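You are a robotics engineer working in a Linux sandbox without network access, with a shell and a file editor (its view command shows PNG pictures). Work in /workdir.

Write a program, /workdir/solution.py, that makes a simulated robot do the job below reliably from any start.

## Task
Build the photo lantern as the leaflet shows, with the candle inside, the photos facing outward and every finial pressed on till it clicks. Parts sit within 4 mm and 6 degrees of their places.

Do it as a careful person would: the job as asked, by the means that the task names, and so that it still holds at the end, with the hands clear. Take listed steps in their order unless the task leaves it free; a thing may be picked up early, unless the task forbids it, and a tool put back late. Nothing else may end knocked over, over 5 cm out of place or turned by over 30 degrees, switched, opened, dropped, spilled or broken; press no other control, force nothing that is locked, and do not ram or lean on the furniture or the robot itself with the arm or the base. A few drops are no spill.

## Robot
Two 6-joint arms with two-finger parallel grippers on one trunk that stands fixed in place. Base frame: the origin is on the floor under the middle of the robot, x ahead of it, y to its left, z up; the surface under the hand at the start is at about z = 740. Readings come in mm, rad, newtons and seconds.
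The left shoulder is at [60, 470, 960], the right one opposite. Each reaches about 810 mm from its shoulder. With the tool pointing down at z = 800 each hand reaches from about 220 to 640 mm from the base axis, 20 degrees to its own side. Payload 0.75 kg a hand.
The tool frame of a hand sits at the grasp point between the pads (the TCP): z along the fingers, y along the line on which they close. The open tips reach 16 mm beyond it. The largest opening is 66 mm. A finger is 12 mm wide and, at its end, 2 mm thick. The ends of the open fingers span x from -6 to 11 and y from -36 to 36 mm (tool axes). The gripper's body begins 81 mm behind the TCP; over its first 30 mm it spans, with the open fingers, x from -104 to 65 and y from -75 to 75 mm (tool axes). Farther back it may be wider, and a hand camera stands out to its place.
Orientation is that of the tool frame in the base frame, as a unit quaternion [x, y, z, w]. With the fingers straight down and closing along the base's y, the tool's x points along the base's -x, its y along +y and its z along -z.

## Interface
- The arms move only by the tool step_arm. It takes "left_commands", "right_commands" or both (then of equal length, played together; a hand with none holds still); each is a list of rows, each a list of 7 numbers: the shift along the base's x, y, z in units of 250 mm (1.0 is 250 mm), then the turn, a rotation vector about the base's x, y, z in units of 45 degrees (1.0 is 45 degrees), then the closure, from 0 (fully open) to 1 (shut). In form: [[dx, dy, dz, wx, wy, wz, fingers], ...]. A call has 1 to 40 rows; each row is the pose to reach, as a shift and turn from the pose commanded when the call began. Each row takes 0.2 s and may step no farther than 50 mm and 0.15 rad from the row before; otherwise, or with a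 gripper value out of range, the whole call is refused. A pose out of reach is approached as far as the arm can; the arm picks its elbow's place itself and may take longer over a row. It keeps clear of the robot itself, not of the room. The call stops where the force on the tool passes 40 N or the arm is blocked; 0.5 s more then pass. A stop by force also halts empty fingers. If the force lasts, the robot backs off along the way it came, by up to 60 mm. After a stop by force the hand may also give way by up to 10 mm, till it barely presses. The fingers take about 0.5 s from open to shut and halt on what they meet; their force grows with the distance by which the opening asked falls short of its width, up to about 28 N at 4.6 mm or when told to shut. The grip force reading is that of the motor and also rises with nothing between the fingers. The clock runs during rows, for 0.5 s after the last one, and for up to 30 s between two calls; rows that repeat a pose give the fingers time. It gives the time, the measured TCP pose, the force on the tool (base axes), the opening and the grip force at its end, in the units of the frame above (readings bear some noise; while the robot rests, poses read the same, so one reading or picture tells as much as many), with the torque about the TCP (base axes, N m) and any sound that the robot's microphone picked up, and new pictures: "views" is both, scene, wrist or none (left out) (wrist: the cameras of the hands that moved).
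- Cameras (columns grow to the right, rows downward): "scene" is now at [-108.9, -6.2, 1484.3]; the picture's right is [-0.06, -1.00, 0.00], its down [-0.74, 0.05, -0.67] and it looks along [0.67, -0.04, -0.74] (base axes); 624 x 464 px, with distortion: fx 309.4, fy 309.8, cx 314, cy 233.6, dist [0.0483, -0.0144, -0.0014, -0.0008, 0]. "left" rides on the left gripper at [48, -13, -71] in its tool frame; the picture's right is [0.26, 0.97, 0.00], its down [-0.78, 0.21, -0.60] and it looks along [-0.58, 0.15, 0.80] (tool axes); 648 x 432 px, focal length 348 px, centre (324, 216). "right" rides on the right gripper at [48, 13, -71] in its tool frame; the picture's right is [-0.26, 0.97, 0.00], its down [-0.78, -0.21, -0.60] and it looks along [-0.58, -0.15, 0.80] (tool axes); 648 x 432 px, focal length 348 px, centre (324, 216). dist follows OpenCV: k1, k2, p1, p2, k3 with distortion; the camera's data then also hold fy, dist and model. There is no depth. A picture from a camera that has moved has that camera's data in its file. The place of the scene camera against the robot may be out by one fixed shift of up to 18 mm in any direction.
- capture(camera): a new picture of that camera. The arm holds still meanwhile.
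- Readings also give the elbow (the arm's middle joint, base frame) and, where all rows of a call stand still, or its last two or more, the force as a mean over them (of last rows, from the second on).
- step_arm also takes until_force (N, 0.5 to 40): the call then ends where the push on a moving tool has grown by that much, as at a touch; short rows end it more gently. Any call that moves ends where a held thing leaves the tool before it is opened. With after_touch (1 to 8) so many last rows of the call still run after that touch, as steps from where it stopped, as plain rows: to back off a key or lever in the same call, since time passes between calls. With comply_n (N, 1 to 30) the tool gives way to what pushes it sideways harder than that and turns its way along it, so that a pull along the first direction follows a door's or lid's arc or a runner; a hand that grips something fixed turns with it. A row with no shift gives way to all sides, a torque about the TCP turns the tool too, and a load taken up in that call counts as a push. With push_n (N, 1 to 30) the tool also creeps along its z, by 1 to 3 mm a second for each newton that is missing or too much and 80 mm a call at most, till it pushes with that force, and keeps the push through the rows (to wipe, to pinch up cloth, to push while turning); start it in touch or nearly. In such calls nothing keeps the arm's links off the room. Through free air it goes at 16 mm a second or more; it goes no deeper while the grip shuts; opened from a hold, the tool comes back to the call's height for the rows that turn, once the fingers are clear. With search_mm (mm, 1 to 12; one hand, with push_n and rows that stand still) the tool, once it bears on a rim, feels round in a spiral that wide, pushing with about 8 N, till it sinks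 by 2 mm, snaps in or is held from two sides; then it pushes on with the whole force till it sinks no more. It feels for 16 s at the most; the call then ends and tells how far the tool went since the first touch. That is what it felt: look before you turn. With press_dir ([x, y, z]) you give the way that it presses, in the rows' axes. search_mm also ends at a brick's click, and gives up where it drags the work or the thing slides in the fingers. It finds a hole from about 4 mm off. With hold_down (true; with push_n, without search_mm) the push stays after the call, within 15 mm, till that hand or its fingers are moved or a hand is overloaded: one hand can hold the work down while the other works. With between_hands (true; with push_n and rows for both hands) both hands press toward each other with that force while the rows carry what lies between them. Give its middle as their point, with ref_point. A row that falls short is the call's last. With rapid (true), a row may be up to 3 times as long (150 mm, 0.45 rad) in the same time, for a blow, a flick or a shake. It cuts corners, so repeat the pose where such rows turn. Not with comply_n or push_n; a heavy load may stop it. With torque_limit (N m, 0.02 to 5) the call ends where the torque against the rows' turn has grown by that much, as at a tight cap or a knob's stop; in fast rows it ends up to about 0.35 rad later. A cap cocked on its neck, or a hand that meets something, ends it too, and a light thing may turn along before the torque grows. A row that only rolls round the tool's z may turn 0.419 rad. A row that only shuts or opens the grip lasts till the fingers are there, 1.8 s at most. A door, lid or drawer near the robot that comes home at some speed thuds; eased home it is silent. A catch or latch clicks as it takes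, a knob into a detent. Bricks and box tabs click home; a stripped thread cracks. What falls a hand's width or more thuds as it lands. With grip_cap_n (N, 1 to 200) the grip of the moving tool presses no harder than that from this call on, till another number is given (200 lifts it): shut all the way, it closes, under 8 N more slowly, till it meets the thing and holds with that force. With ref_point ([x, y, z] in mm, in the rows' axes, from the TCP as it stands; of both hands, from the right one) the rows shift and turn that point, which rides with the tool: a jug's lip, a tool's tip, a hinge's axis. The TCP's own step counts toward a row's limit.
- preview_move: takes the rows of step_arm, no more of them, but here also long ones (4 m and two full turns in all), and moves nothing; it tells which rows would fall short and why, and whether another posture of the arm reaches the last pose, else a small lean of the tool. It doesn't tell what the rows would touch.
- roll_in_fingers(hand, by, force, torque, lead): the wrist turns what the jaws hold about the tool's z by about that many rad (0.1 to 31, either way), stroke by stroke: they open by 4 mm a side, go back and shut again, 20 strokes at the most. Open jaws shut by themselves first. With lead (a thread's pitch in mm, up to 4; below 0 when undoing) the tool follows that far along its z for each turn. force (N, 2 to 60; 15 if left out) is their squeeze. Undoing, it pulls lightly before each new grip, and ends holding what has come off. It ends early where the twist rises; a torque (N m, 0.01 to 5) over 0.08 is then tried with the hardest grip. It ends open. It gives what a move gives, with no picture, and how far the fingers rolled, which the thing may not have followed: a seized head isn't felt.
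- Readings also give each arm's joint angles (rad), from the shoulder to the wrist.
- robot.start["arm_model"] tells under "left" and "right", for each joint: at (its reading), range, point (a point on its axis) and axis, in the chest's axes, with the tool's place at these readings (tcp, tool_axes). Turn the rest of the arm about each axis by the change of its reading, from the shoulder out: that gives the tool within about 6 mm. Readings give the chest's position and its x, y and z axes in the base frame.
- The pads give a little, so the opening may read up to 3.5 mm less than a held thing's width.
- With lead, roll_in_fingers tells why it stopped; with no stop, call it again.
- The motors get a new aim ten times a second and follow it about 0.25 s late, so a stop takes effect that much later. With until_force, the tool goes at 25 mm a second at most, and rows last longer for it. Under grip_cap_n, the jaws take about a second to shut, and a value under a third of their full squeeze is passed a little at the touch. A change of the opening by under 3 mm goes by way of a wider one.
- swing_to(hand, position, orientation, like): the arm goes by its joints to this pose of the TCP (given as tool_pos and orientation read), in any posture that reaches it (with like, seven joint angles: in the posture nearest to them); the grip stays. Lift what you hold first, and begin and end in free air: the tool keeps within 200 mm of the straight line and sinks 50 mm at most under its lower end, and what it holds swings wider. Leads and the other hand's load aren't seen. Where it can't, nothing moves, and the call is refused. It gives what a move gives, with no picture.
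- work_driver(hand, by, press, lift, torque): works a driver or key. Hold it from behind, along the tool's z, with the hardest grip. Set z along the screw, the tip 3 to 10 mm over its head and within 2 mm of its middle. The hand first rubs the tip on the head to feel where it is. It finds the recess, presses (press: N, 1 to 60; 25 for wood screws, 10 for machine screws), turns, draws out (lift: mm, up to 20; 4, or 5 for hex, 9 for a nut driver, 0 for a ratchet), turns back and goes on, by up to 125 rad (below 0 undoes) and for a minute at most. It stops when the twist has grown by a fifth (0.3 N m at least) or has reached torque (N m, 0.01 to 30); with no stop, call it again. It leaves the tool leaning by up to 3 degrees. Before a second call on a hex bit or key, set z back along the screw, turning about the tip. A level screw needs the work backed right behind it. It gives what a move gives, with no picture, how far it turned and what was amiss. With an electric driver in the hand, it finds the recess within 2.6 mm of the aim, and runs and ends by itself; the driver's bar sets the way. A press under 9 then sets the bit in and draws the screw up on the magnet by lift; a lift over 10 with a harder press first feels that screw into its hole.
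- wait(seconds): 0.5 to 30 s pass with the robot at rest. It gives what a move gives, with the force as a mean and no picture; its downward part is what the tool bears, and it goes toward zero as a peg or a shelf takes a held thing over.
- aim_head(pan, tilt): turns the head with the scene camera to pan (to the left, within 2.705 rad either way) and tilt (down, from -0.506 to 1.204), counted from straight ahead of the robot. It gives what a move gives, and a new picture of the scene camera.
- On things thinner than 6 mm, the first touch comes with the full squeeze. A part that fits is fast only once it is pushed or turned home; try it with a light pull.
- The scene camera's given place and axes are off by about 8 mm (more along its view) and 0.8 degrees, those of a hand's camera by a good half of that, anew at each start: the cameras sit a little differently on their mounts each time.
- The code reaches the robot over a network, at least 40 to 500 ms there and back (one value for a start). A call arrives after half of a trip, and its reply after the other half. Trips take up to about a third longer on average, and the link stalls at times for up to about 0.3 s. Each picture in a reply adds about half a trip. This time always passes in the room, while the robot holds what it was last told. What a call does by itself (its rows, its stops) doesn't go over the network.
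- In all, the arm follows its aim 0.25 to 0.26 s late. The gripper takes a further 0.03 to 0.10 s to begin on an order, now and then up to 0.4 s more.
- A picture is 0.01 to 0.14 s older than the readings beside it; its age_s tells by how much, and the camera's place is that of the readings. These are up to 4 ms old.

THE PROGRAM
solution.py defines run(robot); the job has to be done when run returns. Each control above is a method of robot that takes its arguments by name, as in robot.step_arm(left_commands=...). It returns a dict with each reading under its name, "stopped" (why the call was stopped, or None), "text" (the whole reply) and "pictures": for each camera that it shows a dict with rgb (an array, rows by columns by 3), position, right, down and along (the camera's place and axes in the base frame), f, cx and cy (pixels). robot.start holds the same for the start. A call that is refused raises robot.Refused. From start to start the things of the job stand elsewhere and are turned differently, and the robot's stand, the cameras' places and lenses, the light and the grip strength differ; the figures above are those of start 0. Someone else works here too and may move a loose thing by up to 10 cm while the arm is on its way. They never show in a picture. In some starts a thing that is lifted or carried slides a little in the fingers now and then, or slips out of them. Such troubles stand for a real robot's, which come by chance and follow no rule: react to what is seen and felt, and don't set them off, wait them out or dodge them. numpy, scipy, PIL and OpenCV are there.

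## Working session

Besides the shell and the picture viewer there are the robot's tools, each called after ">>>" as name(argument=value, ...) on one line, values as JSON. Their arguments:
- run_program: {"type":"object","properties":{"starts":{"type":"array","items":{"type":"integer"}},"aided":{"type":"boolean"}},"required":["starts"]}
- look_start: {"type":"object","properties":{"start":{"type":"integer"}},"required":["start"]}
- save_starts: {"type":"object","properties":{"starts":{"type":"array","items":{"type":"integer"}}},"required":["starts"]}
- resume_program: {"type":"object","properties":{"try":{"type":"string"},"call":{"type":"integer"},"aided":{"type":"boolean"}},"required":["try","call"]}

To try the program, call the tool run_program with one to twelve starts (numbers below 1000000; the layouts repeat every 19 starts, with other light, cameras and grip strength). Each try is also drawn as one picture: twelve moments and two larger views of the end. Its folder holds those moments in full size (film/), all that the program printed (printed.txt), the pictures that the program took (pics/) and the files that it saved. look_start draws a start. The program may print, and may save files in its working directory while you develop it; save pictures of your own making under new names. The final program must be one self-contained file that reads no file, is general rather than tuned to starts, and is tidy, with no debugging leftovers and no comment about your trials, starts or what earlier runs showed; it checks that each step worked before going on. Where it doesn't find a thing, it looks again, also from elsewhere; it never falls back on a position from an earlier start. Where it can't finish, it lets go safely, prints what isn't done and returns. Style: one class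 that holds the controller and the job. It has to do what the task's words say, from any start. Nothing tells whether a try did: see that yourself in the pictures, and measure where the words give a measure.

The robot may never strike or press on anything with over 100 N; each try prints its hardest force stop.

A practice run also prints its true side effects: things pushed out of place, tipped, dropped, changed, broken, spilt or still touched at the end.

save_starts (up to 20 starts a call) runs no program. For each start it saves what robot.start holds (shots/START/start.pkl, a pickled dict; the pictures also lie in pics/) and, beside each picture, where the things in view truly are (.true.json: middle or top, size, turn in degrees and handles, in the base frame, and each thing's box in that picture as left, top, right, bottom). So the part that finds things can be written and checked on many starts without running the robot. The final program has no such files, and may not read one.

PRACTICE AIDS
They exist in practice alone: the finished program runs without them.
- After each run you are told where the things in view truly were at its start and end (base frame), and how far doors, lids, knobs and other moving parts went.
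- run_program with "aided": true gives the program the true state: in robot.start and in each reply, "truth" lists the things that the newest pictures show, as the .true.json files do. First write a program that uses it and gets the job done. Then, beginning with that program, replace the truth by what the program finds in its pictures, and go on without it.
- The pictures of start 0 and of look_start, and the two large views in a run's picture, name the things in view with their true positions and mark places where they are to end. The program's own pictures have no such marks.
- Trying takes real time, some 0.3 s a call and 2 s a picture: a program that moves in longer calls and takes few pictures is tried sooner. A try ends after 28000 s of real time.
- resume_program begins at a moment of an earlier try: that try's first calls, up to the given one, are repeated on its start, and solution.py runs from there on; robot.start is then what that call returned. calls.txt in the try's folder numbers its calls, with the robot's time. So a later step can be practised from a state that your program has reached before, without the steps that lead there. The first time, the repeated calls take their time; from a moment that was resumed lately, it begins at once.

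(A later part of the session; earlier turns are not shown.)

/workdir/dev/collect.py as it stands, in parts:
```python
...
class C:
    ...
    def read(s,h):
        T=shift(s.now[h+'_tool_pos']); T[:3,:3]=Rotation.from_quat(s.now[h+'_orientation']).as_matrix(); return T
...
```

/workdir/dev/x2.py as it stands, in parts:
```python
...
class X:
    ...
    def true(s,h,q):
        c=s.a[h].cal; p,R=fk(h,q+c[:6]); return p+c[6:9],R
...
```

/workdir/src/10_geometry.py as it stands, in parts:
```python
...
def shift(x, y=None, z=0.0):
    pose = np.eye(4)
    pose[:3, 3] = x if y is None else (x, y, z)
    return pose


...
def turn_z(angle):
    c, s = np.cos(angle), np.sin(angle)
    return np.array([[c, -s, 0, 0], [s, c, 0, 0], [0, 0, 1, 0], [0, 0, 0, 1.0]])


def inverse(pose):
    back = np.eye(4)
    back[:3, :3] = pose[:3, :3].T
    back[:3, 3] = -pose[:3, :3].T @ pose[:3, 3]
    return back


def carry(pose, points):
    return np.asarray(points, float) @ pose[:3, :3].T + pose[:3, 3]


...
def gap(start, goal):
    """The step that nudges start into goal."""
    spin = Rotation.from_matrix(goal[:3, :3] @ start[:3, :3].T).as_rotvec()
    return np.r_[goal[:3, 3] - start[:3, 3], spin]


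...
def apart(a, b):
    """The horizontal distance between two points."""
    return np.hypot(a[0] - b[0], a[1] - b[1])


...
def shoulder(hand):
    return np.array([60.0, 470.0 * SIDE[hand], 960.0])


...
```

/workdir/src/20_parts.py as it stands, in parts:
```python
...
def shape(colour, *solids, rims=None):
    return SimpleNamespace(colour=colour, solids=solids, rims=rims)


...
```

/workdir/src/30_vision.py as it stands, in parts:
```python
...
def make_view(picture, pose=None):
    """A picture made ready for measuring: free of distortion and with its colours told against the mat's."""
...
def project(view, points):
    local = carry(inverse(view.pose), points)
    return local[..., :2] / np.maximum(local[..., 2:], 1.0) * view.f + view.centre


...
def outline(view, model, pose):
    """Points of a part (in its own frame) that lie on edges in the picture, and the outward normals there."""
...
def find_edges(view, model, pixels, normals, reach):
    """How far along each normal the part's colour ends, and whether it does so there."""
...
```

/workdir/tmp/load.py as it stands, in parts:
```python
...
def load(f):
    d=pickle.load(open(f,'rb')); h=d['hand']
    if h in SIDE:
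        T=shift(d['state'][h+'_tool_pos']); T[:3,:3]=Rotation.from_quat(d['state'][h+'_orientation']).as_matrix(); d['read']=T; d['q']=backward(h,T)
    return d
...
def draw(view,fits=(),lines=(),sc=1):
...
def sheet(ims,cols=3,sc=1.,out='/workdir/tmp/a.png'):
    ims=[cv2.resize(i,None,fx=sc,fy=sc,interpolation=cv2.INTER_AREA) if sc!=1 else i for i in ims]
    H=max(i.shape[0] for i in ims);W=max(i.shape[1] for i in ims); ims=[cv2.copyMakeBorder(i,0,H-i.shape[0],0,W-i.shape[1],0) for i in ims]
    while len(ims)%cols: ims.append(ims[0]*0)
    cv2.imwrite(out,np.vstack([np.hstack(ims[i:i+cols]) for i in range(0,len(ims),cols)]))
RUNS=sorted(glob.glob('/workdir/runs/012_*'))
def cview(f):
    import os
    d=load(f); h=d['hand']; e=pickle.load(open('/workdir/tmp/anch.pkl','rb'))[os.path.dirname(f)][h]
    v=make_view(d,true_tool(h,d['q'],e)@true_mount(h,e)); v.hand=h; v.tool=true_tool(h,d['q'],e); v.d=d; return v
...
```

View /workdir/tmp/a.png

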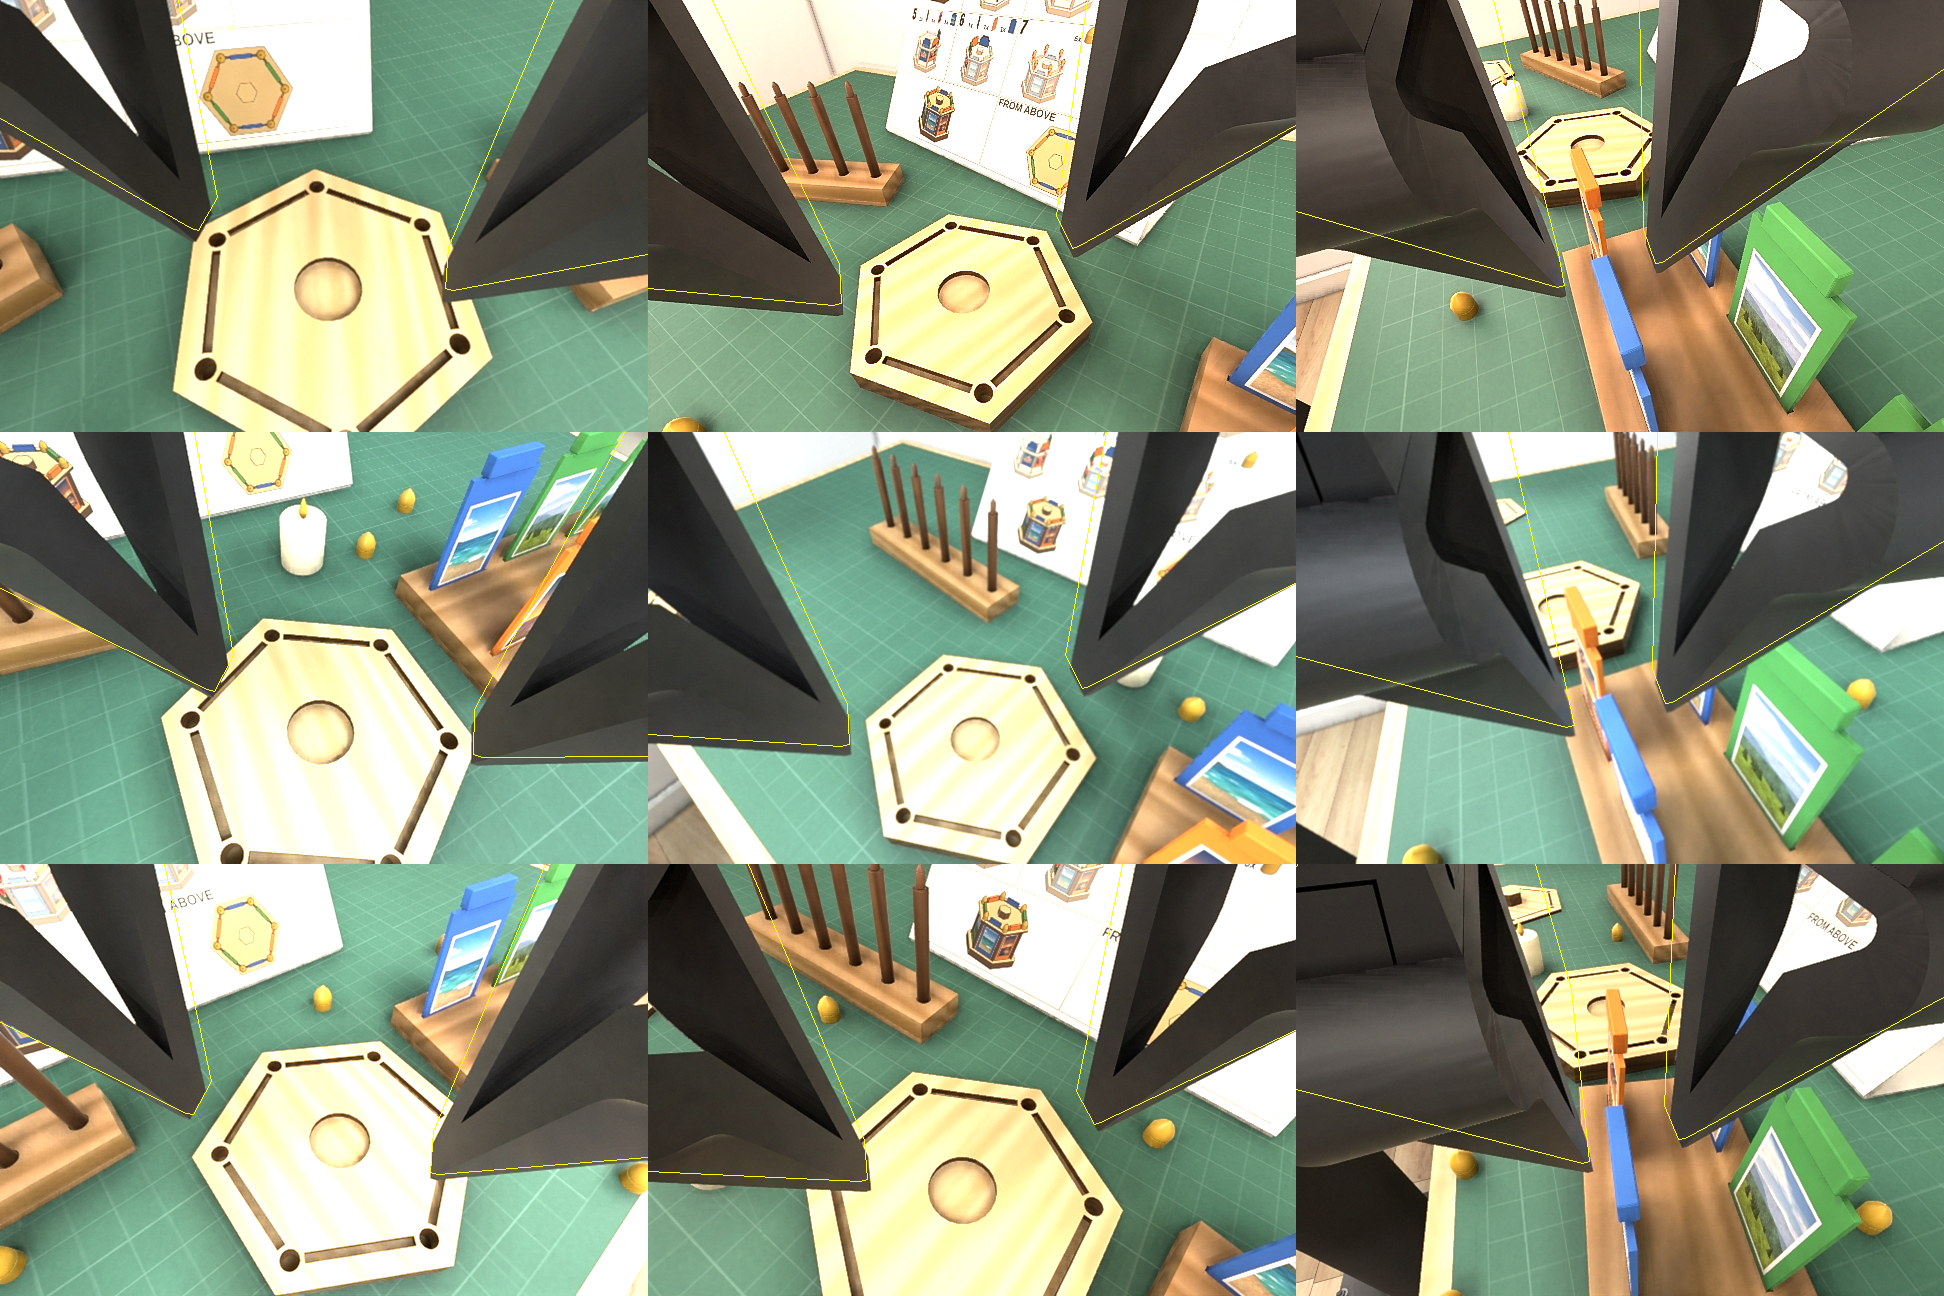

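```bash
cd /workdir && cat > tmp/fing2.py <<'E'
exec(open('/workdir/tmp/load.py').read())
COLOURS['black']=[(LIGHT,0.0,-0.35),(RED,-0.3,-0.12),(RED,0.4,0.22)]
def F(p): return np.array([(x,y,z) for z,xs,ys in ((p[0],(p[1],p[2]),(p[3],p[4])),(-40,(p[5],p[6]),(p[7],p[8]))) for x in xs for y in ys],float)
V=[cview(f) for run in RUNS for f in sorted(glob.glob(run+'/*_*t.pkl'))[::2]]
def sol(v,p,s): return (F(p)+[0,v.d['state'][v.hand+'_opening']/2,0])*[1,s,1]
p=np.array([16,-4,8,0,2,-15,23,0,16.]); p0=p.copy()
for it,reach in enumerate((12,8,5,4,4)):
    D=[]
    for v in V:
        for s in (1,-1):
            M=shape('black',sol(v,p,s)); pts,nor=outline(v,M,v.tool); k=pts[:,2]>-30; pts,nor=pts[k],nor[k]; px=project(v,carry(v.tool,pts)); off,good=find_edges(v,M,px,nor,reach)
            D.append((v,s,(px+nor*off[:,None])[good][::2]))
    def f(p):
        r=[(p-p0)/np.r_[.3,np.full(8,3)]*10]
        for v,s,t in D:
            h=cv2.convexHull(project(v,carry(v.tool,sol(v,p,s))).astype(np.float32)); r.append([cv2.pointPolygonTest(h,tuple(map(float,u)),True) for u in t])
        return np.concatenate(r)
    o=least_squares(f,p,loss='soft_l1',diff_step=None,jac=lambda p:np.array([(f(p+e*.1)-f(p))/.1 for e in np.eye(9)]).T,max_nfev=6); p=o.x; print(p,np.median(abs(o.fun)))
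ims=[]
for v in V[::16][:9]:
    im=draw(v)[::-1,::-1].copy(); im=np.clip(im*1.6,0,255).astype(np.uint8)
    for s in (1,-1): cv2.polylines(im,[cv2.convexHull(project(v,carry(v.tool,sol(v,p,s))).astype(np.int32))],True,(0,255,255),1)
    ims.append(im[::-1,::-1])
sheet(ims,3,.8)
E
python3 tmp/fing2.py
```

```text
[ 17.61  -2.65   7.33   0.5    3.43 -17.39  21.71   2.92  18.97] 1.709101027648704
[ 16.49  -1.71   7.9   -0.09   2.74 -21.74  19.45   5.4   26.15] 1.5513393293084732
[ 16.47  -1.65   7.99  -0.12   2.4  -21.77  19.     5.44  27.78] 1.5400738588594962
[ 16.39  -1.62   7.91  -0.14   2.72 -21.77  18.89   5.45  28.23] 1.507186119759877
[ 16.34  -1.63   7.99  -0.15   2.51 -21.78  18.73   5.46  28.85] 1.5101109947578806
```

View /workdir/tmp/a.png

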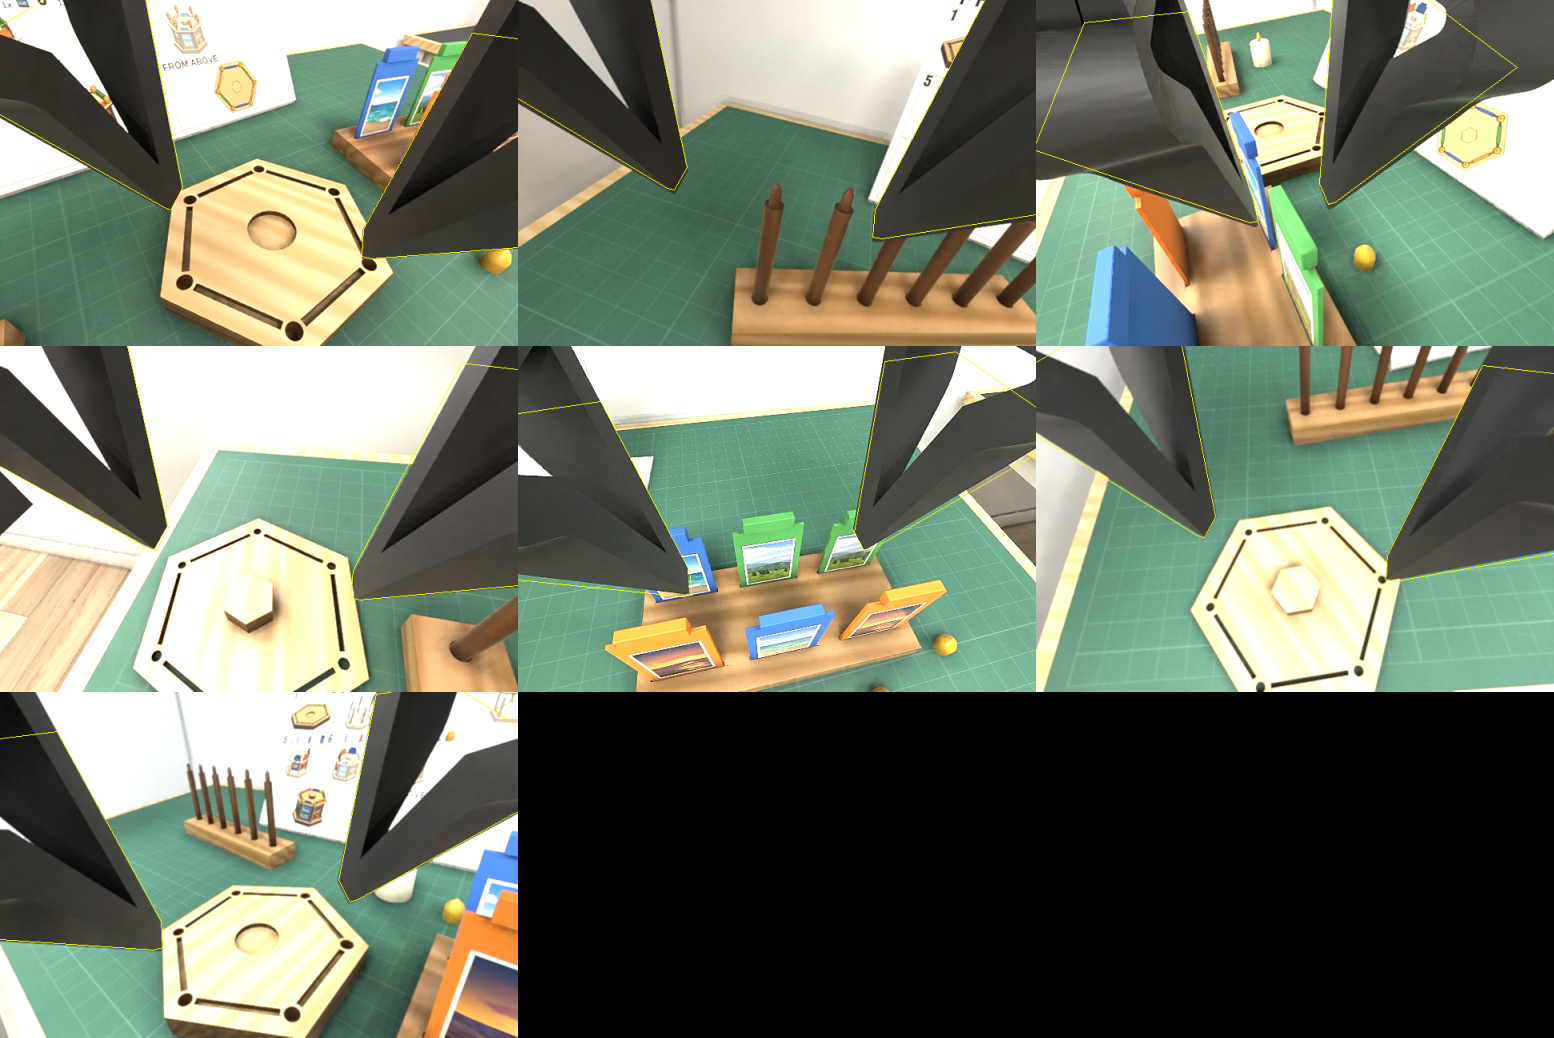

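```bash
cd /workdir
for d in runs/00[4-8]*; do echo $d; ls $d | tr '\n' ' '; echo; done; cat dev/mont.py
```

```text
runs/004_start10
base0.pkl base1.pkl base2.pkl base3.pkl base4.pkl base5.pkl base6.pkl base7.pkl calls.txt cand0.pkl film film.png fin0.pkl fin1.pkl fingL0.3.pkl fingL0.6.pkl fingL0.8.pkl fingL0.pkl fingL1.0.pkl fingR0.3.pkl fingR0.6.pkl fingR0.8.pkl fingR0.pkl fingR1.0.pkl log.pkl pics pil0.pkl pil1.pkl pil2.pkl printed.txt sl0.pkl sl1.pkl sl2.pkl sl3.pkl sl4.pkl solution.py top0.pkl top1.pkl top2.pkl top3.pkl top4.pkl top5.pkl 
runs/005_start10
calls.txt film film.png leftj0.pkl leftj10.pkl leftj12.pkl leftj14.pkl leftj16.pkl leftj18.pkl leftj2.pkl leftj20.pkl leftj22.pkl leftj4.pkl leftj6.pkl leftj8.pkl leftv0.pkl leftv1.pkl leftv2.pkl leftv3.pkl leftv4.pkl leftv5.pkl leftv6.pkl leftv7.pkl leftv8.pkl leftv9.pkl log.pkl pics printed.txt rightj0.pkl rightj10.pkl rightj12.pkl rightj14.pkl rightj16.pkl rightj18.pkl rightj2.pkl rightj20.pkl rightj22.pkl rightj4.pkl rightj6.pkl rightj8.pkl rightv0.pkl rightv1.pkl rightv2.pkl rightv3.pkl rightv4.pkl rightv5.pkl rightv6.pkl rightv7.pkl rightv8.pkl rightv9.pkl solution.py 
runs/006_start10
calls.txt film film.png p0.pkl p1.pkl p2.pkl p3.pkl p4.pkl p5.pkl p6.pkl pics printed.txt solution.py 
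runs/007_start10
calls.txt film film.png id.pkl pics printed.txt solution.py 
runs/007_start3
calls.txt film film.png id.pkl pics printed.txt solution.py 
runs/007_start5
calls.txt film film.png id.pkl pics printed.txt solution.py 
runs/008_start10
a12.pkl a72.pkl b12.pkl b72.pkl c12.pkl c72.pkl calls.txt film film.png log.pkl pics printed.txt s0.pkl s1.pkl s2.pkl s3.pkl s4.pkl s5.pkl s6.pkl solution.py 
import sys,pickle,cv2,numpy as np
def mont(fs,out='/workdir/tmp/a.png',cols=3,sc=1.0,rot=True):
    ims=[]
    for f in fs:
        im=pickle.load(open(f,'rb'))['rgb'][:,:,::-1] if f.endswith('pkl') else cv2.imread(f)
        if rot and im.shape[0]==432: im=cv2.rotate(im,cv2.ROTATE_180)
        im=cv2.resize(im,(int(648*sc),int(432*sc)),interpolation=cv2.INTER_AREA if sc<1 else cv2.INTER_CUBIC)
        cv2.putText(im,f.split('/')[-1][:-4],(5,18),0,.6,(0,255,255),2); ims.append(im)
    while len(ims)%cols: ims.append(np.zeros_like(ims[0]))
    cv2.imwrite(out,np.vstack([np.hstack(ims[i:i+cols]) for i in range(0,len(ims),cols)]))
if __name__=='__main__': mont(sys.argv[3:],cols=int(sys.argv[1]),sc=float(sys.argv[2]))
```

```bash
cd /workdir && python3 dev/mont.py 3 0.9 runs/008_start10/{a12,b12,c12,s0,s2,s3,s4,s5,s6}.pkl
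```

```text
(no output)
```

View /workdir/tmp/a.png

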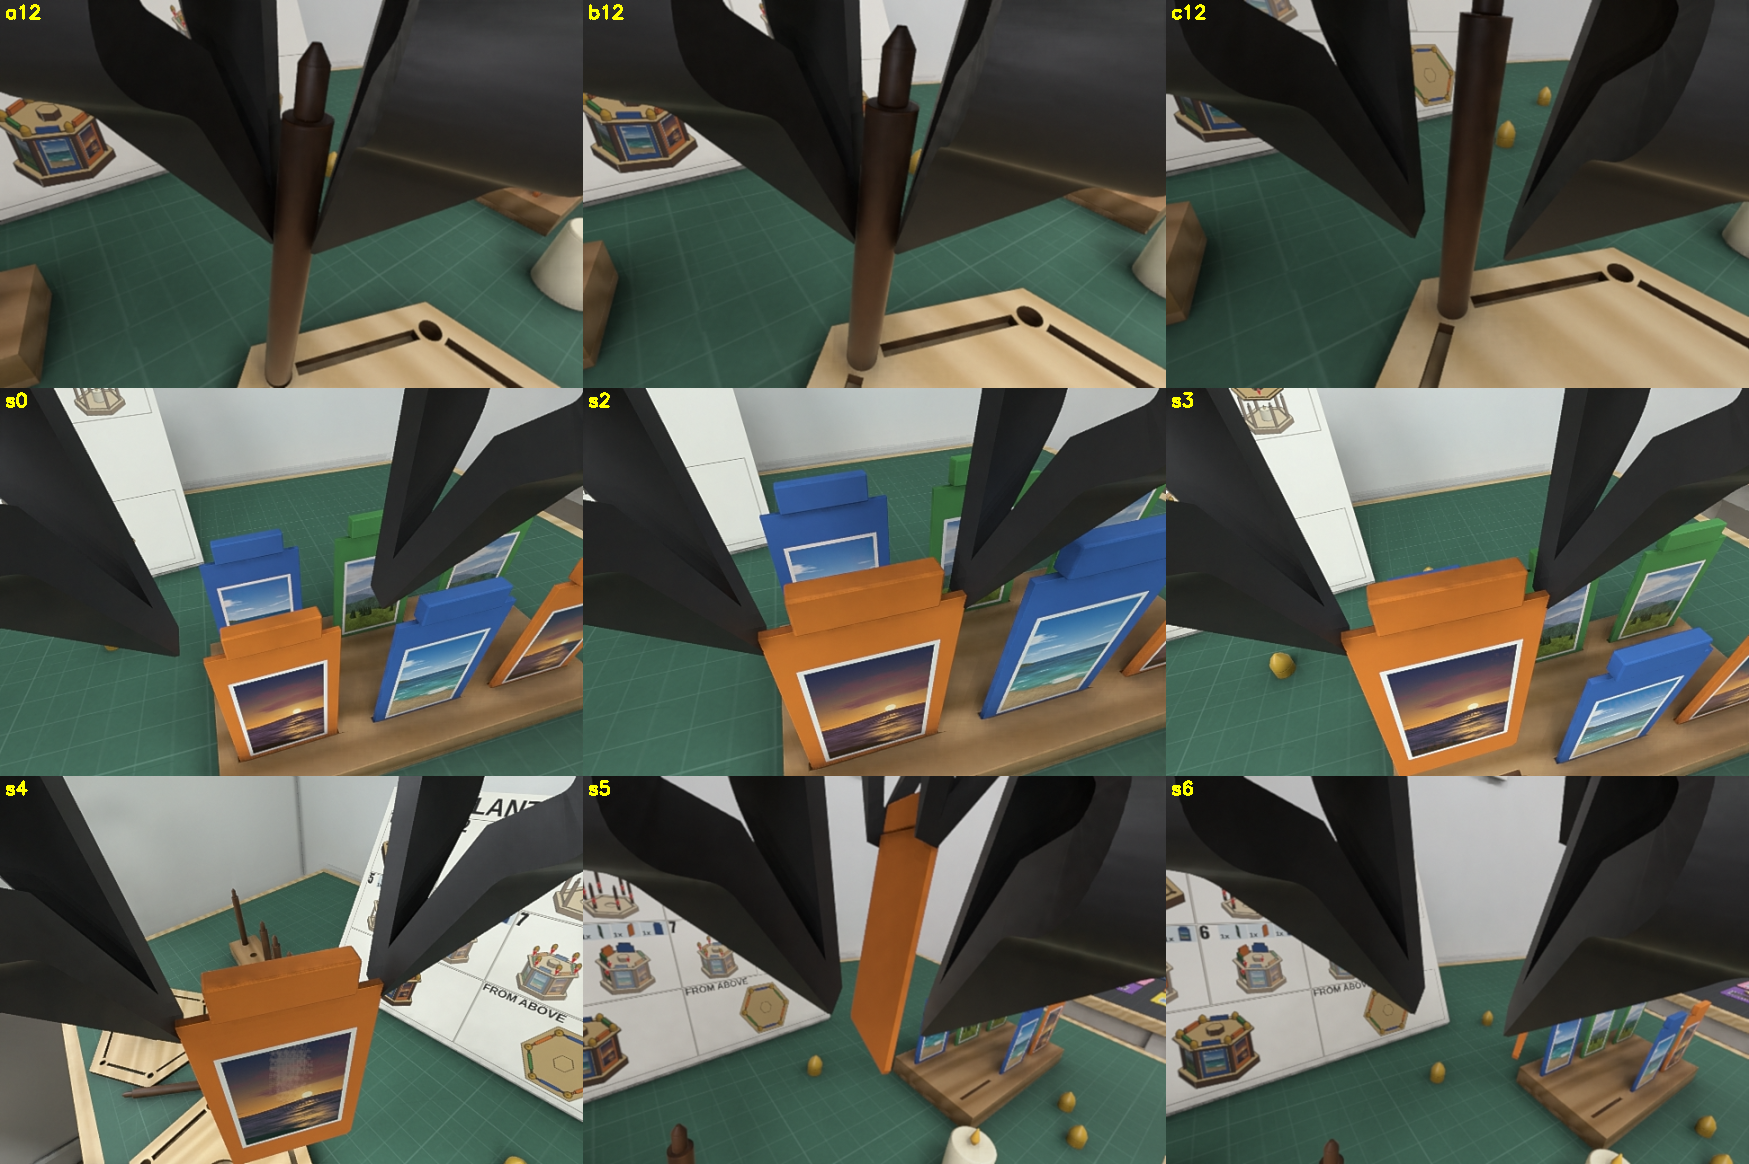

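```bash
cd /workdir && cat tmp/sag.py; cat tmp/s1.py; ls shots | head -30; cat > tmp/lay.py <<'E'
exec(open('/workdir/tmp/load.py').read())
import json
for n in range(19):
    T=json.load(open(glob.glob(f'/workdir/shots/{n}/pics/*scene.true.json')[0]))
    T=T if isinstance(T,list) else T['things']
    g=lambda k:[np.array(t['centre']) for t in T if k in t['name']]
    D=lambda h,p:int(apart(shoulder(h),p))
    print(n,'base',g('base')[0][:2],'top',g('top')[0][:2],D('left',g('top')[0]),'pil',sorted(D('left',p) for p in g('pillar')),'sl',sorted(D('right',p) for p in g('slide')),'candle',[(p[:2],D('left',p),D('right',p)) for p in g('candle')])
E
python3 tmp/lay.py; cat runs/012_start19/printed.txt | head -20; head -c 1500 runs/008_start10/calls.txt
```

```text
import pickle,glob
exec(open('/workdir/src/10_geometry.py').read())
np.set_printoptions(linewidth=220,suppress=True,precision=2)
def feats(q):
    xe=UPPER_ARM*np.sin(q[1]+ELBOW_SET); xw=FOREARM*np.sin(q[1]+q[2]); T=forward('left',np.r_[0,q[1:]]); xt=200*T[0,2]
    return np.array([1,xe/300,xw/300,xt/200,T[1,2]])
def jac(h,q):
    T=forward(h,q); return np.stack([gap(T,forward(h,q+1e-6*e))/1e-6 for e in np.eye(6)],1)
rows=[];ys=[];n=0;tags=[]
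for f in sorted(glob.glob('/workdir/runs/012_*/log.pkl')):
    L=pickle.load(open(f,'rb'))
    for h in SIDE:
        for e in [e for e in L if e['h']==h]:
            if e['bad']: break
            d=e['q']-e['q0']
            if np.abs(d).max()<.05: continue
            q=e['q']; J=jac(h,q); T=forward(h,q); y=gap(T,forward(h,e['cmd']))
            # y = J u - [dp0, R E0]
            s=np.clip(d/.02,-1,1); F=feats(q); A=np.zeros((6,30+120))
            for j in range(6):
                A[:,j]=J[:,j]*s[j]*1e-3
            k=6
            for j,ids in ((1,(0,1,2,3)),(2,(0,2,3)),(3,(4,)),(4,(0,3))):
                for i in ids: A[:,k]=J[:,j]*F[i]*1e-3; k+=1
            A[:,k]=J[:,1]*s[1]*(F[1]+F[2]-1.5)*1e-3
            A[:3,30+6*n:33+6*n]=-np.eye(3); A[3:,33+6*n:36+6*n]=-T[:3,:3]*1e-3
            w=np.array([1,1,1,200,200,200.]); rows.append(A*w[:,None]); ys.append(y*w); tags.append(n)
        n+=1
A=np.vstack(rows);y=np.concatenate(ys)
A2=np.vstack([A,np.eye(150)*.02]);y2=np.r_[y,np.zeros(150)]
x=np.linalg.lstsq(A2,y2,rcond=None)[0]; r=(y-A@x).reshape(-1,6)
print('play',x[:6],'sh',x[6:10],'el',x[10:13],'fr',x[13],'wp',x[14:16],x[16]); print(r.std(0)); print(x[30:].reshape(-1,6)[:8])
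tags=np.array(tags)
for n in (0,1,2): print(r[tags==n])
print('---')
for name,drop in (('noconst',[6,10,14]),('noconst,nofric',[6,10,14,16]),('wristconst',[6,10]),('nofric',[16])):
    keep=[i for i in range(150) if i not in drop]; x=np.zeros(150)
    x[keep]=np.linalg.lstsq(A2[:,keep],y2,rcond=None)[0]; r=(y-A@x).reshape(-1,6)
    print(name,'play',x[:6],'sh',x[6:10],'el',x[10:13],'fr',x[13],'wp',x[14:16],x[16],r.std(0),'init',x[30:].reshape(-1,6)[::2].mean(0),x[30:].reshape(-1,6)[1::2].mean(0))
exec(open('/workdir/tmp/load.py').read())
ims=[]
for run in RUNS:
    d=load(glob.glob(run+'/00_*.pkl')[0]); t0=time.time(); v=make_view(d); mat=mat_outline(v)
    pl=candidates(v,mat,alone(BASE),'wood',23,np.arange(0,60,10)*DEG,3,150)
    pr=candidates(v,mat,[(PILLAR,p) for p in PILLAR_PLACES]+[(PILLAR_RACK,np.eye(4))]*2,'rack',20,np.arange(-135,-44,6)*DEG,2,150)
    sr=candidates(v,mat,[(ANY_SLIDE,p) for p in SLIDE_PLACES],'rack',20,np.arange(-135,-44,6)*DEG,2,150)
    ca=candidates(v,mat,alone(CANDLE),'white',30,[0],3,40)
    fi=candidates(v,mat,alone(FINIAL),'gold',12,[0],9,25)
    f=lambda L:' '.join('(%d %d %d: %.2f)'%(p[0,3],p[1,3],yaw(p)/DEG,s) for p,s in L)
    tr=lambda n:np.mean([t['centre'][:2]+[t['yaw']] for t in truth(run,n)],0).round()
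    print(run[-2:],'%.1fs'%(time.time()-t0),'plates',f(pl),tr('base'),tr('top'),'\n  pr',f(pr),tr('pillar'),'sr',f(sr),tr('slide'),'\n  ca',f(ca),tr('candle'),'fi',[round(s,2) for p,s in fi])
    L=[(BASE,p) for p,s in pl[:2]]+[(PILLAR,pr[0][0]@p) for p in PILLAR_PLACES]+[(PILLAR_RACK,pr[0][0])]+[(ANY_SLIDE,sr[0][0]@p) for p in SLIDE_PLACES]+[(SLIDE_RACK,sr[0][0]),(CANDLE,ca[0][0])]+[(FINIAL,p) for p,s in fi if s>.25]
    ims.append(draw(v,lines=L,sc=2.5)[430:800,330:1230])
sheet(ims,2)
0
1
10
11
12
13
14
15
16
17
18
2
3
4
5
6
7
8
9
0 base [532. -58.] top [376. 290.] 363 pil [487, 497, 511, 529, 549, 571] sl [429, 459, 502, 506, 531, 570] candle [(array([ 322., -192.]), 711, 382)]
1 base [536.  90.] top [397. 496.] 338 pil [483, 499, 519, 541, 566, 593] sl [450, 495, 518, 555, 562, 612] candle [(array([465., 274.]), 449, 847)]
2 base [518.  11.] top [329. 273.] 333 pil [457, 457, 461, 470, 484, 500] sl [363, 404, 434, 462, 473, 520] candle [(array([592., 309.]), 555, 943)]
3 base [442. -51.] top [362. 345.] 326 pil [533, 549, 567, 588, 612, 637] sl [327, 372, 397, 434, 438, 489] candle [(array([368.,  95.]), 485, 643)]
4 base [435.  55.] top [325. 428.] 268 pil [457, 462, 470, 482, 498, 517] sl [342, 373, 415, 424, 445, 486] candle [(array([592., 211.]), 591, 864)]
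5 base [513. 171.] top [442. 547.] 389 pil [530, 531, 534, 535, 543, 554] sl [498, 557, 561, 616, 625, 676] candle [(array([685., 292.]), 649, 985)]
6 base [505.  38.] top [408. 422.] 351 pil [498, 498, 504, 512, 524, 539] sl [380, 416, 452, 470, 487, 531] candle [(array([315., 216.]), 359, 731)]
7 base [522. -64.] top [365. 277.] 360 pil [502, 516, 533, 553, 576, 602] sl [378, 397, 438, 453, 473, 505] candle [(array([ 302., -115.]), 633, 429)]
8 base [375. 106.] top [392. 335.] 358 pil [526, 531, 539, 550, 564, 583] sl [480, 521, 550, 576, 590, 637] candle [(array([542., 113.]), 599, 756)]
9 base [548.  -6.] top [400. 401.] 346 pil [537, 551, 569, 589, 612, 638] sl [386, 415, 459, 464, 489, 528] candle [(array([331., -42.]), 579, 506)]
10 base [377. -22.] top [388. 232.] 405 pil [554, 561, 571, 585, 601, 620] sl [397, 400, 426, 472, 479, 498] candle [(array([ 401., -218.]), 767, 424)]
11 base [433. -59.] top [413. 342.] 375 pil [534, 546, 562, 582, 602, 626] sl [381, 392, 426, 456, 470, 495] candle [(array([ 295., -107.]), 623, 432)]
12 base [482.  14.] top [368. 397.] 316 pil [534, 548, 566, 586, 609, 634] sl [351, 389, 423, 446, 459, 505] candle [(array([641., -30.]), 766, 728)]
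13 base [446.  71.] top [366. 470.] 306 pil [587, 588, 592, 600, 611, 624] sl [419, 466, 488, 528, 533, 584] candle [(array([615.,  -1.]), 727, 726)]
14 base [497. 148.] top [360. 431.] 302 pil [526, 528, 530, 532, 536, 546] sl [402, 461, 465, 520, 531, 581] candle [(array([299., 100.]), 440, 618)]
15 base [417.  92.] top [380. 414.] 324 pil [529, 531, 535, 544, 557, 572] sl [407, 440, 479, 492, 512, 554] candle [(array([334., 252.]), 350, 772)]
16 base [425. 100.] top [394. 430.] 336 pil [533, 534, 537, 543, 554, 566] sl [352, 405, 418, 467, 472, 524] candle [(array([624.,  79.]), 686, 787)]
17 base [469.  68.] top [348. 346.] 313 pil [452, 452, 456, 457, 464, 476] sl [354, 393, 426, 450, 462, 510] candle [(array([315.,  49.]), 492, 578)]
18 base [472.  83.] top [362. 460.] 302 pil [507, 513, 523, 536, 553, 571] sl [346, 399, 418, 466, 497, 536] candle [(array([356., 276.]), 353, 802)]
real 165.12188482284546 23
1 2.0 s step_arm
2 5.5 s step_arm
3 6.7 s step_arm
4 8.1 s step_arm
5 10.1 s step_arm
6 11.3 s step_arm
7 12.9 s step_arm
8 15.2 s step_arm
9 17.1 s step_arm
10 19.9 s step_arm
11 21.8 s step_arm
12 23.1 s step_arm
13 24.3 s step_arm
14 25.6 s step_arm
15 26.9 s step_arm
16 27.5 s capture
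17 47.8 s step_arm
18 48.3 s capture
19 50.2 s step_arm
20 50.9 s capture
21 53.2 s step_arm
22 56.5 s step_arm
23 58.0 s step_arm
24 59.3 s step_arm
25 61.2 s step_arm
26 62.5 s step_arm
27 64.2 s step_arm
28 66.2 s step_arm
29 68.2 s step_arm
30 71.2 s step_arm
31 73.0 s step_arm
32 74.4 s step_arm
33 75.7 s step_arm
34 76.9 s step_arm
35 78.2 s step_arm
36 78.7 s capture
37 97.6 s step_arm
38 98.2 s capture
39 100.1 s step_arm
40 100.7 s capture
41 103.0 s step_arm
42 106.5 s step_arm
43 108.7 s step_arm
44 109.4 s capture
45 111.5 s step_arm
46 112.8 s step_arm
47 114.0 s step_arm
48 115.3 s step_arm
49 115.9 s capture
50 117.8 s step_arm
51 118.5 s capture
52 121.0 s step_arm
53 121.6 s capture
54 123.7 s step_arm
55 127.3 s step_arm
56 127.9 s capture
57 132.1 s step_arm
58 132.7 s capture
59 135.4 s step_arm
60 136.0 s capture
```

```bash
cd /workdir && cat > tmp/leaf.py <<'E'
exec(open('/workdir/tmp/load.py').read())
ims=[]
for run in RUNS[:6]:
    d=load(glob.glob(run+'/00_*.pkl')[0]); v=make_view(d); ims.append(draw(v,sc=2)[140:700,260:1060].copy())
    if run==RUNS[1]: V=v
sheet(ims,2)
E
python3 tmp/leaf.py
```

```text
(no output)
```

View /workdir/tmp/a.png

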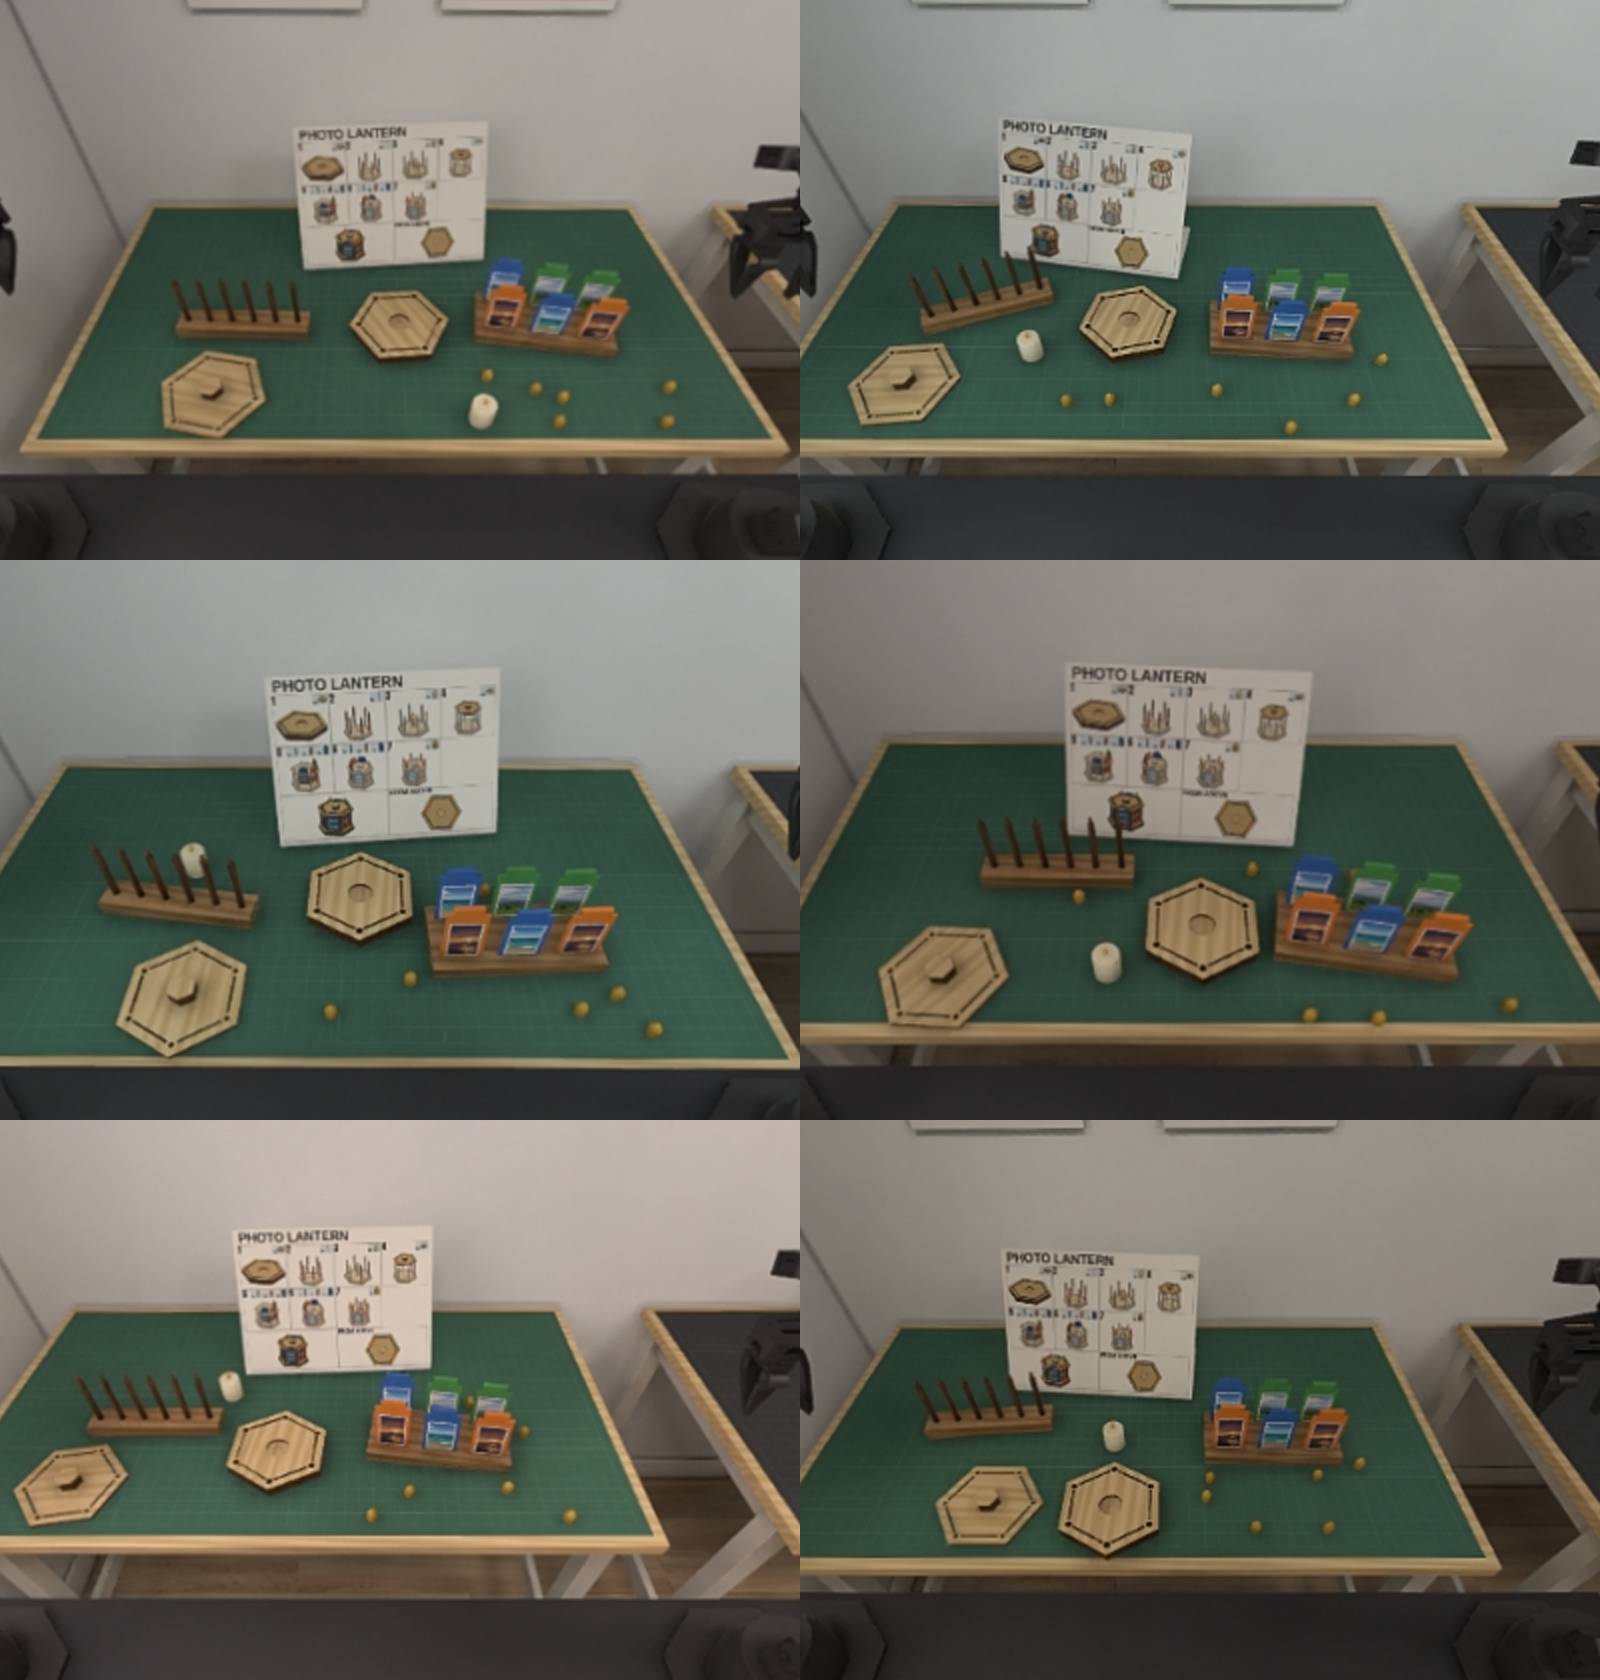

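```bash
cd /workdir && cat > tmp/leaf2.py <<'E'
exec(open('/workdir/tmp/load.py').read())
for run,c in ((RUNS[0],[(292,127),(488,121),(303,269),(485,261)]),(RUNS[2],[(264,678-560),(500,667-560),(279,847-560),(497,833-560)]),(RUNS[3],[(1065-800,662-560),(1313-800,672-560),(1069-800,836-560),(1294-800,846-560)])):
    v=make_view(load(glob.glob(run+'/00_*.pkl')[0])); px=(np.array(c)+[260,140])/2-.5
    def f(x):
        P=shift(x[0],x[1],740)@turn_z(x[2]); return (project(v,carry(P,[(x[4],x[3]/2,x[5]),(x[4],-x[3]/2,x[5]),(0,x[3]/2,0),(0,-x[3]/2,0)]))-px).ravel()
    o=least_squares(f,[700,0,0,330,70,260]); print(o.x,o.fun)
E
python3 tmp/leaf2.py
```

```text
[738.49 -60.96   0.07 430.52 173.75 255.09] [ 0.16  0.07  0.04 -0.08 -0.16  0.08 -0.05 -0.07]
[669.27 -43.7    0.09 434.93 169.48 260.77] [-0.26 -0.14 -0.08  0.16  0.27 -0.11  0.1   0.08]
[660.41 -22.89  -0.07 423.35 151.51 265.02] [ 0.03  0.37  0.06 -0.36 -0.03 -0.24 -0.07  0.23]
```

```bash
cd /workdir && cat > tmp/k.py <<'E'
exec(open('/workdir/tmp/load.py').read())
for run in RUNS[:4]:
  for f in sorted(glob.glob(run+'/*_base_left*'))[:3]:
    d=load(f); v=make_view(d); print(gap(MOUNTS['left'],inverse(d['read'])@v.pose)*np.r_[1,1,1,57,57,57],d['f'],d['cx'],d.get('age_s'))
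print(d['keys'],[k for k in d if k not in('rgb','truth','state')]); print(d['state']['text'])
E
python3 tmp/k.py; tail -20 runs/008_start10/printed.txt
```

```text
[ 0.72  0.62 -0.14  0.06 -0.08  0.05] 348.0 324.0 0.023
[ 0.4   0.62 -0.34  0.04 -0.01  0.05] 348.0 324.0 0.021
[ 0.68  0.34 -0.41 -0.08 -0.18  0.16] 348.0 324.0 0.035
[ 0.49  0.34 -0.5   0.01  0.01  0.08] 348.0 324.0 0.05
[ 0.26  0.77 -0.2   0.05 -0.06  0.13] 348.0 324.0 0.026
[ 0.59  0.17 -0.36  0.04 -0.01  0.14] 348.0 324.0 0.05
[ 0.88 -0.06 -0.34 -0.03  0.26 -0.08] 348.0 324.0 0.028
[ 0.84 -0.15 -0.5   0.01  0.1   0.04] 348.0 324.0 0.025
[ 0.06 -0.18  0.03  0.03  0.01  0.02] 348.0 324.0 0.02
[-0.1   0.88 -0.21  0.   -0.09  0.05] 348.0 324.0 0.039
[-0.07  0.25 -0.03  0.08  0.02 -0.03] 348.0 324.0 0.028
[ 0.27  0.7  -0.11  0.02  0.05  0.02] 348.0 324.0 0.047
['stopped', 'text', 'taken', 'truth', 'pictures'] ['position', 'right', 'down', 'along', 'f', 'cx', 'cy', 'age_s', 'hand', 'keys', 'read', 'q']
clock: 25.8
left_tool_pos: [421.2, 59.0, 919.4]
left_orientation: [0.682, 0.71, -0.141, 0.107]
left_contact_force: [10.4, -12.0, -0.6]
left_moment: [0.16, 0.09, 0.04]
left_opening: 66.3
left_gripper_force: 0.0
left_joint angles: [0.747, 0.572, 0.0, 1.244, 0.316, 1.129, -0.892]
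left_elbow: [216.0, 326.7, 1179.7]
right_tool_pos: [298.3, -470.4, 1084.0]
right_orientation: [0.001, 1.0, 0.003, 0.0]
right_contact_force: [2.7, 0.6, 1.3]
right_moment: [-0.03, -0.02, -0.08]
right_opening: 66.0
right_gripper_force: 0.1
right_joint angles: [-0.009, -0.396, 0.0, 1.887, 0.007, 1.651, -0.007]
right_elbow: [-2.3, -469.6, 1262.3]
left joints allow a turn about the tool's z of: [2.094, -3.84]
chest position: [0.1, 0.1, 960.1]
chest axes: [[1.0, 0.0, 0.0], [0.0, 1.0, 0.0], [0.0, 0.0, 1.0]]
head pan, tilt: [0.0, 0.848]
over left [402.34  55.99 864.34] err [-1.24  1.86 -3.54] [ 0.42  0.48 -0.2 ] F [-6.0, 8.2, 0.8] op 10.6 None t 75.7
over left [402.34  55.99 864.34] err [ 0.17  0.04 -1.27] [ 0.21  0.03 -0.28] F [-0.5, 2.9, -3.7] op 10.6 None t 76.9
over left [402.34  55.99 864.34] err [-0.01  0.04 -2.54] [ 0.14 -0.19 -0.22] F [7.6, -8.8, -2.4] op 10.6 None t 78.2
   >> ["left joints allow a turn about the tool's z of: [2.967, -2.967]", 'the left tool went since the first touch: [-2.2, 0.2, -3.5]']
[ 0.2  -3.24 -4.28] [5.3, -2.7, 11.7] 97.6
grip left 26.6 0.0 [392.12  53.24 843.67]
 left [392.12  53.24 943.67] err [ -1.21   0.62 -15.45] [ 1.22  0.85 -0.01] F [0.8, -1.3, -5.4] op 26.6 None t 103.0
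 left [ 330.  400. 1000.] err [-0.3  -1.78 12.33] [ 0.26 -0.99  0.43] F [6.1, -3.3, 1.3] op 26.6 None t 106.5
spre right [ 439. -318.  920.] err [-1.69 -1.65 -4.79] [-0.23  0.7  -0.  ] F [-8.1, -4.4, -1.9] op 66.0 None t 108.7
sat right [ 461. -318.  872.] err [-0.19  2.23  2.01] [-0.27 -0.17  0.12] F [-9.0, -2.6, 7.5] op 66.0 None t 111.5
sat right [ 461. -318.  872.] err [ 1.93  0.5  -1.74] [ 0.5  -0.26 -0.34] F [0.8, 2.4, 3.5] op 66.0 None t 112.8
sat right [ 461. -318.  872.] err [ 0.48 -1.34 -3.11] [-0.12  0.2  -0.08] F [8.4, 2.8, -3.6] op 66.0 None t 114.0
sat right [ 461. -318.  872.] err [-1.99 -2.21 -2.2 ] [-0.35  0.65 -0.11] F [5.0, 0.9, -4.4] op 66.0 None t 115.3
grip right 62.8 33.0 [ 459.02 -319.5   870.51]
lift right [ 461. -318.  930.] err [-0.83  1.09 -2.15] [ 0.12  0.49 -0.37] F [-0.8, -0.1, -6.2] op 62.8 None t 121.0
lift right [ 461. -318. 1020.] err [1.65 2.24 0.81] [ 0.22 -0.01  0.3 ] F [-0.5, 1.0, -5.8] op 62.8 None t 123.7
lift right [ 430. -100. 1040.] err [3.03 1.34 0.26] [0.6  1.77 0.3 ] F [-6.9, -5.6, -3.0] op 62.8 None t 127.3
 left [370.82 -47.33 996.63] err [ 1.51  2.88 -7.81] [0.28 0.32 0.22] F [-6.1, 13.7, -2.8] op 26.6 None t 132.1
lift right [ 430. -100. 1040.] err [ 16.98 -16.74   2.12] [-1.14 -0.92 -1.41] F [7.1, -4.3, 6.1] op 62.8 None t 135.4
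real 177.46561646461487
```

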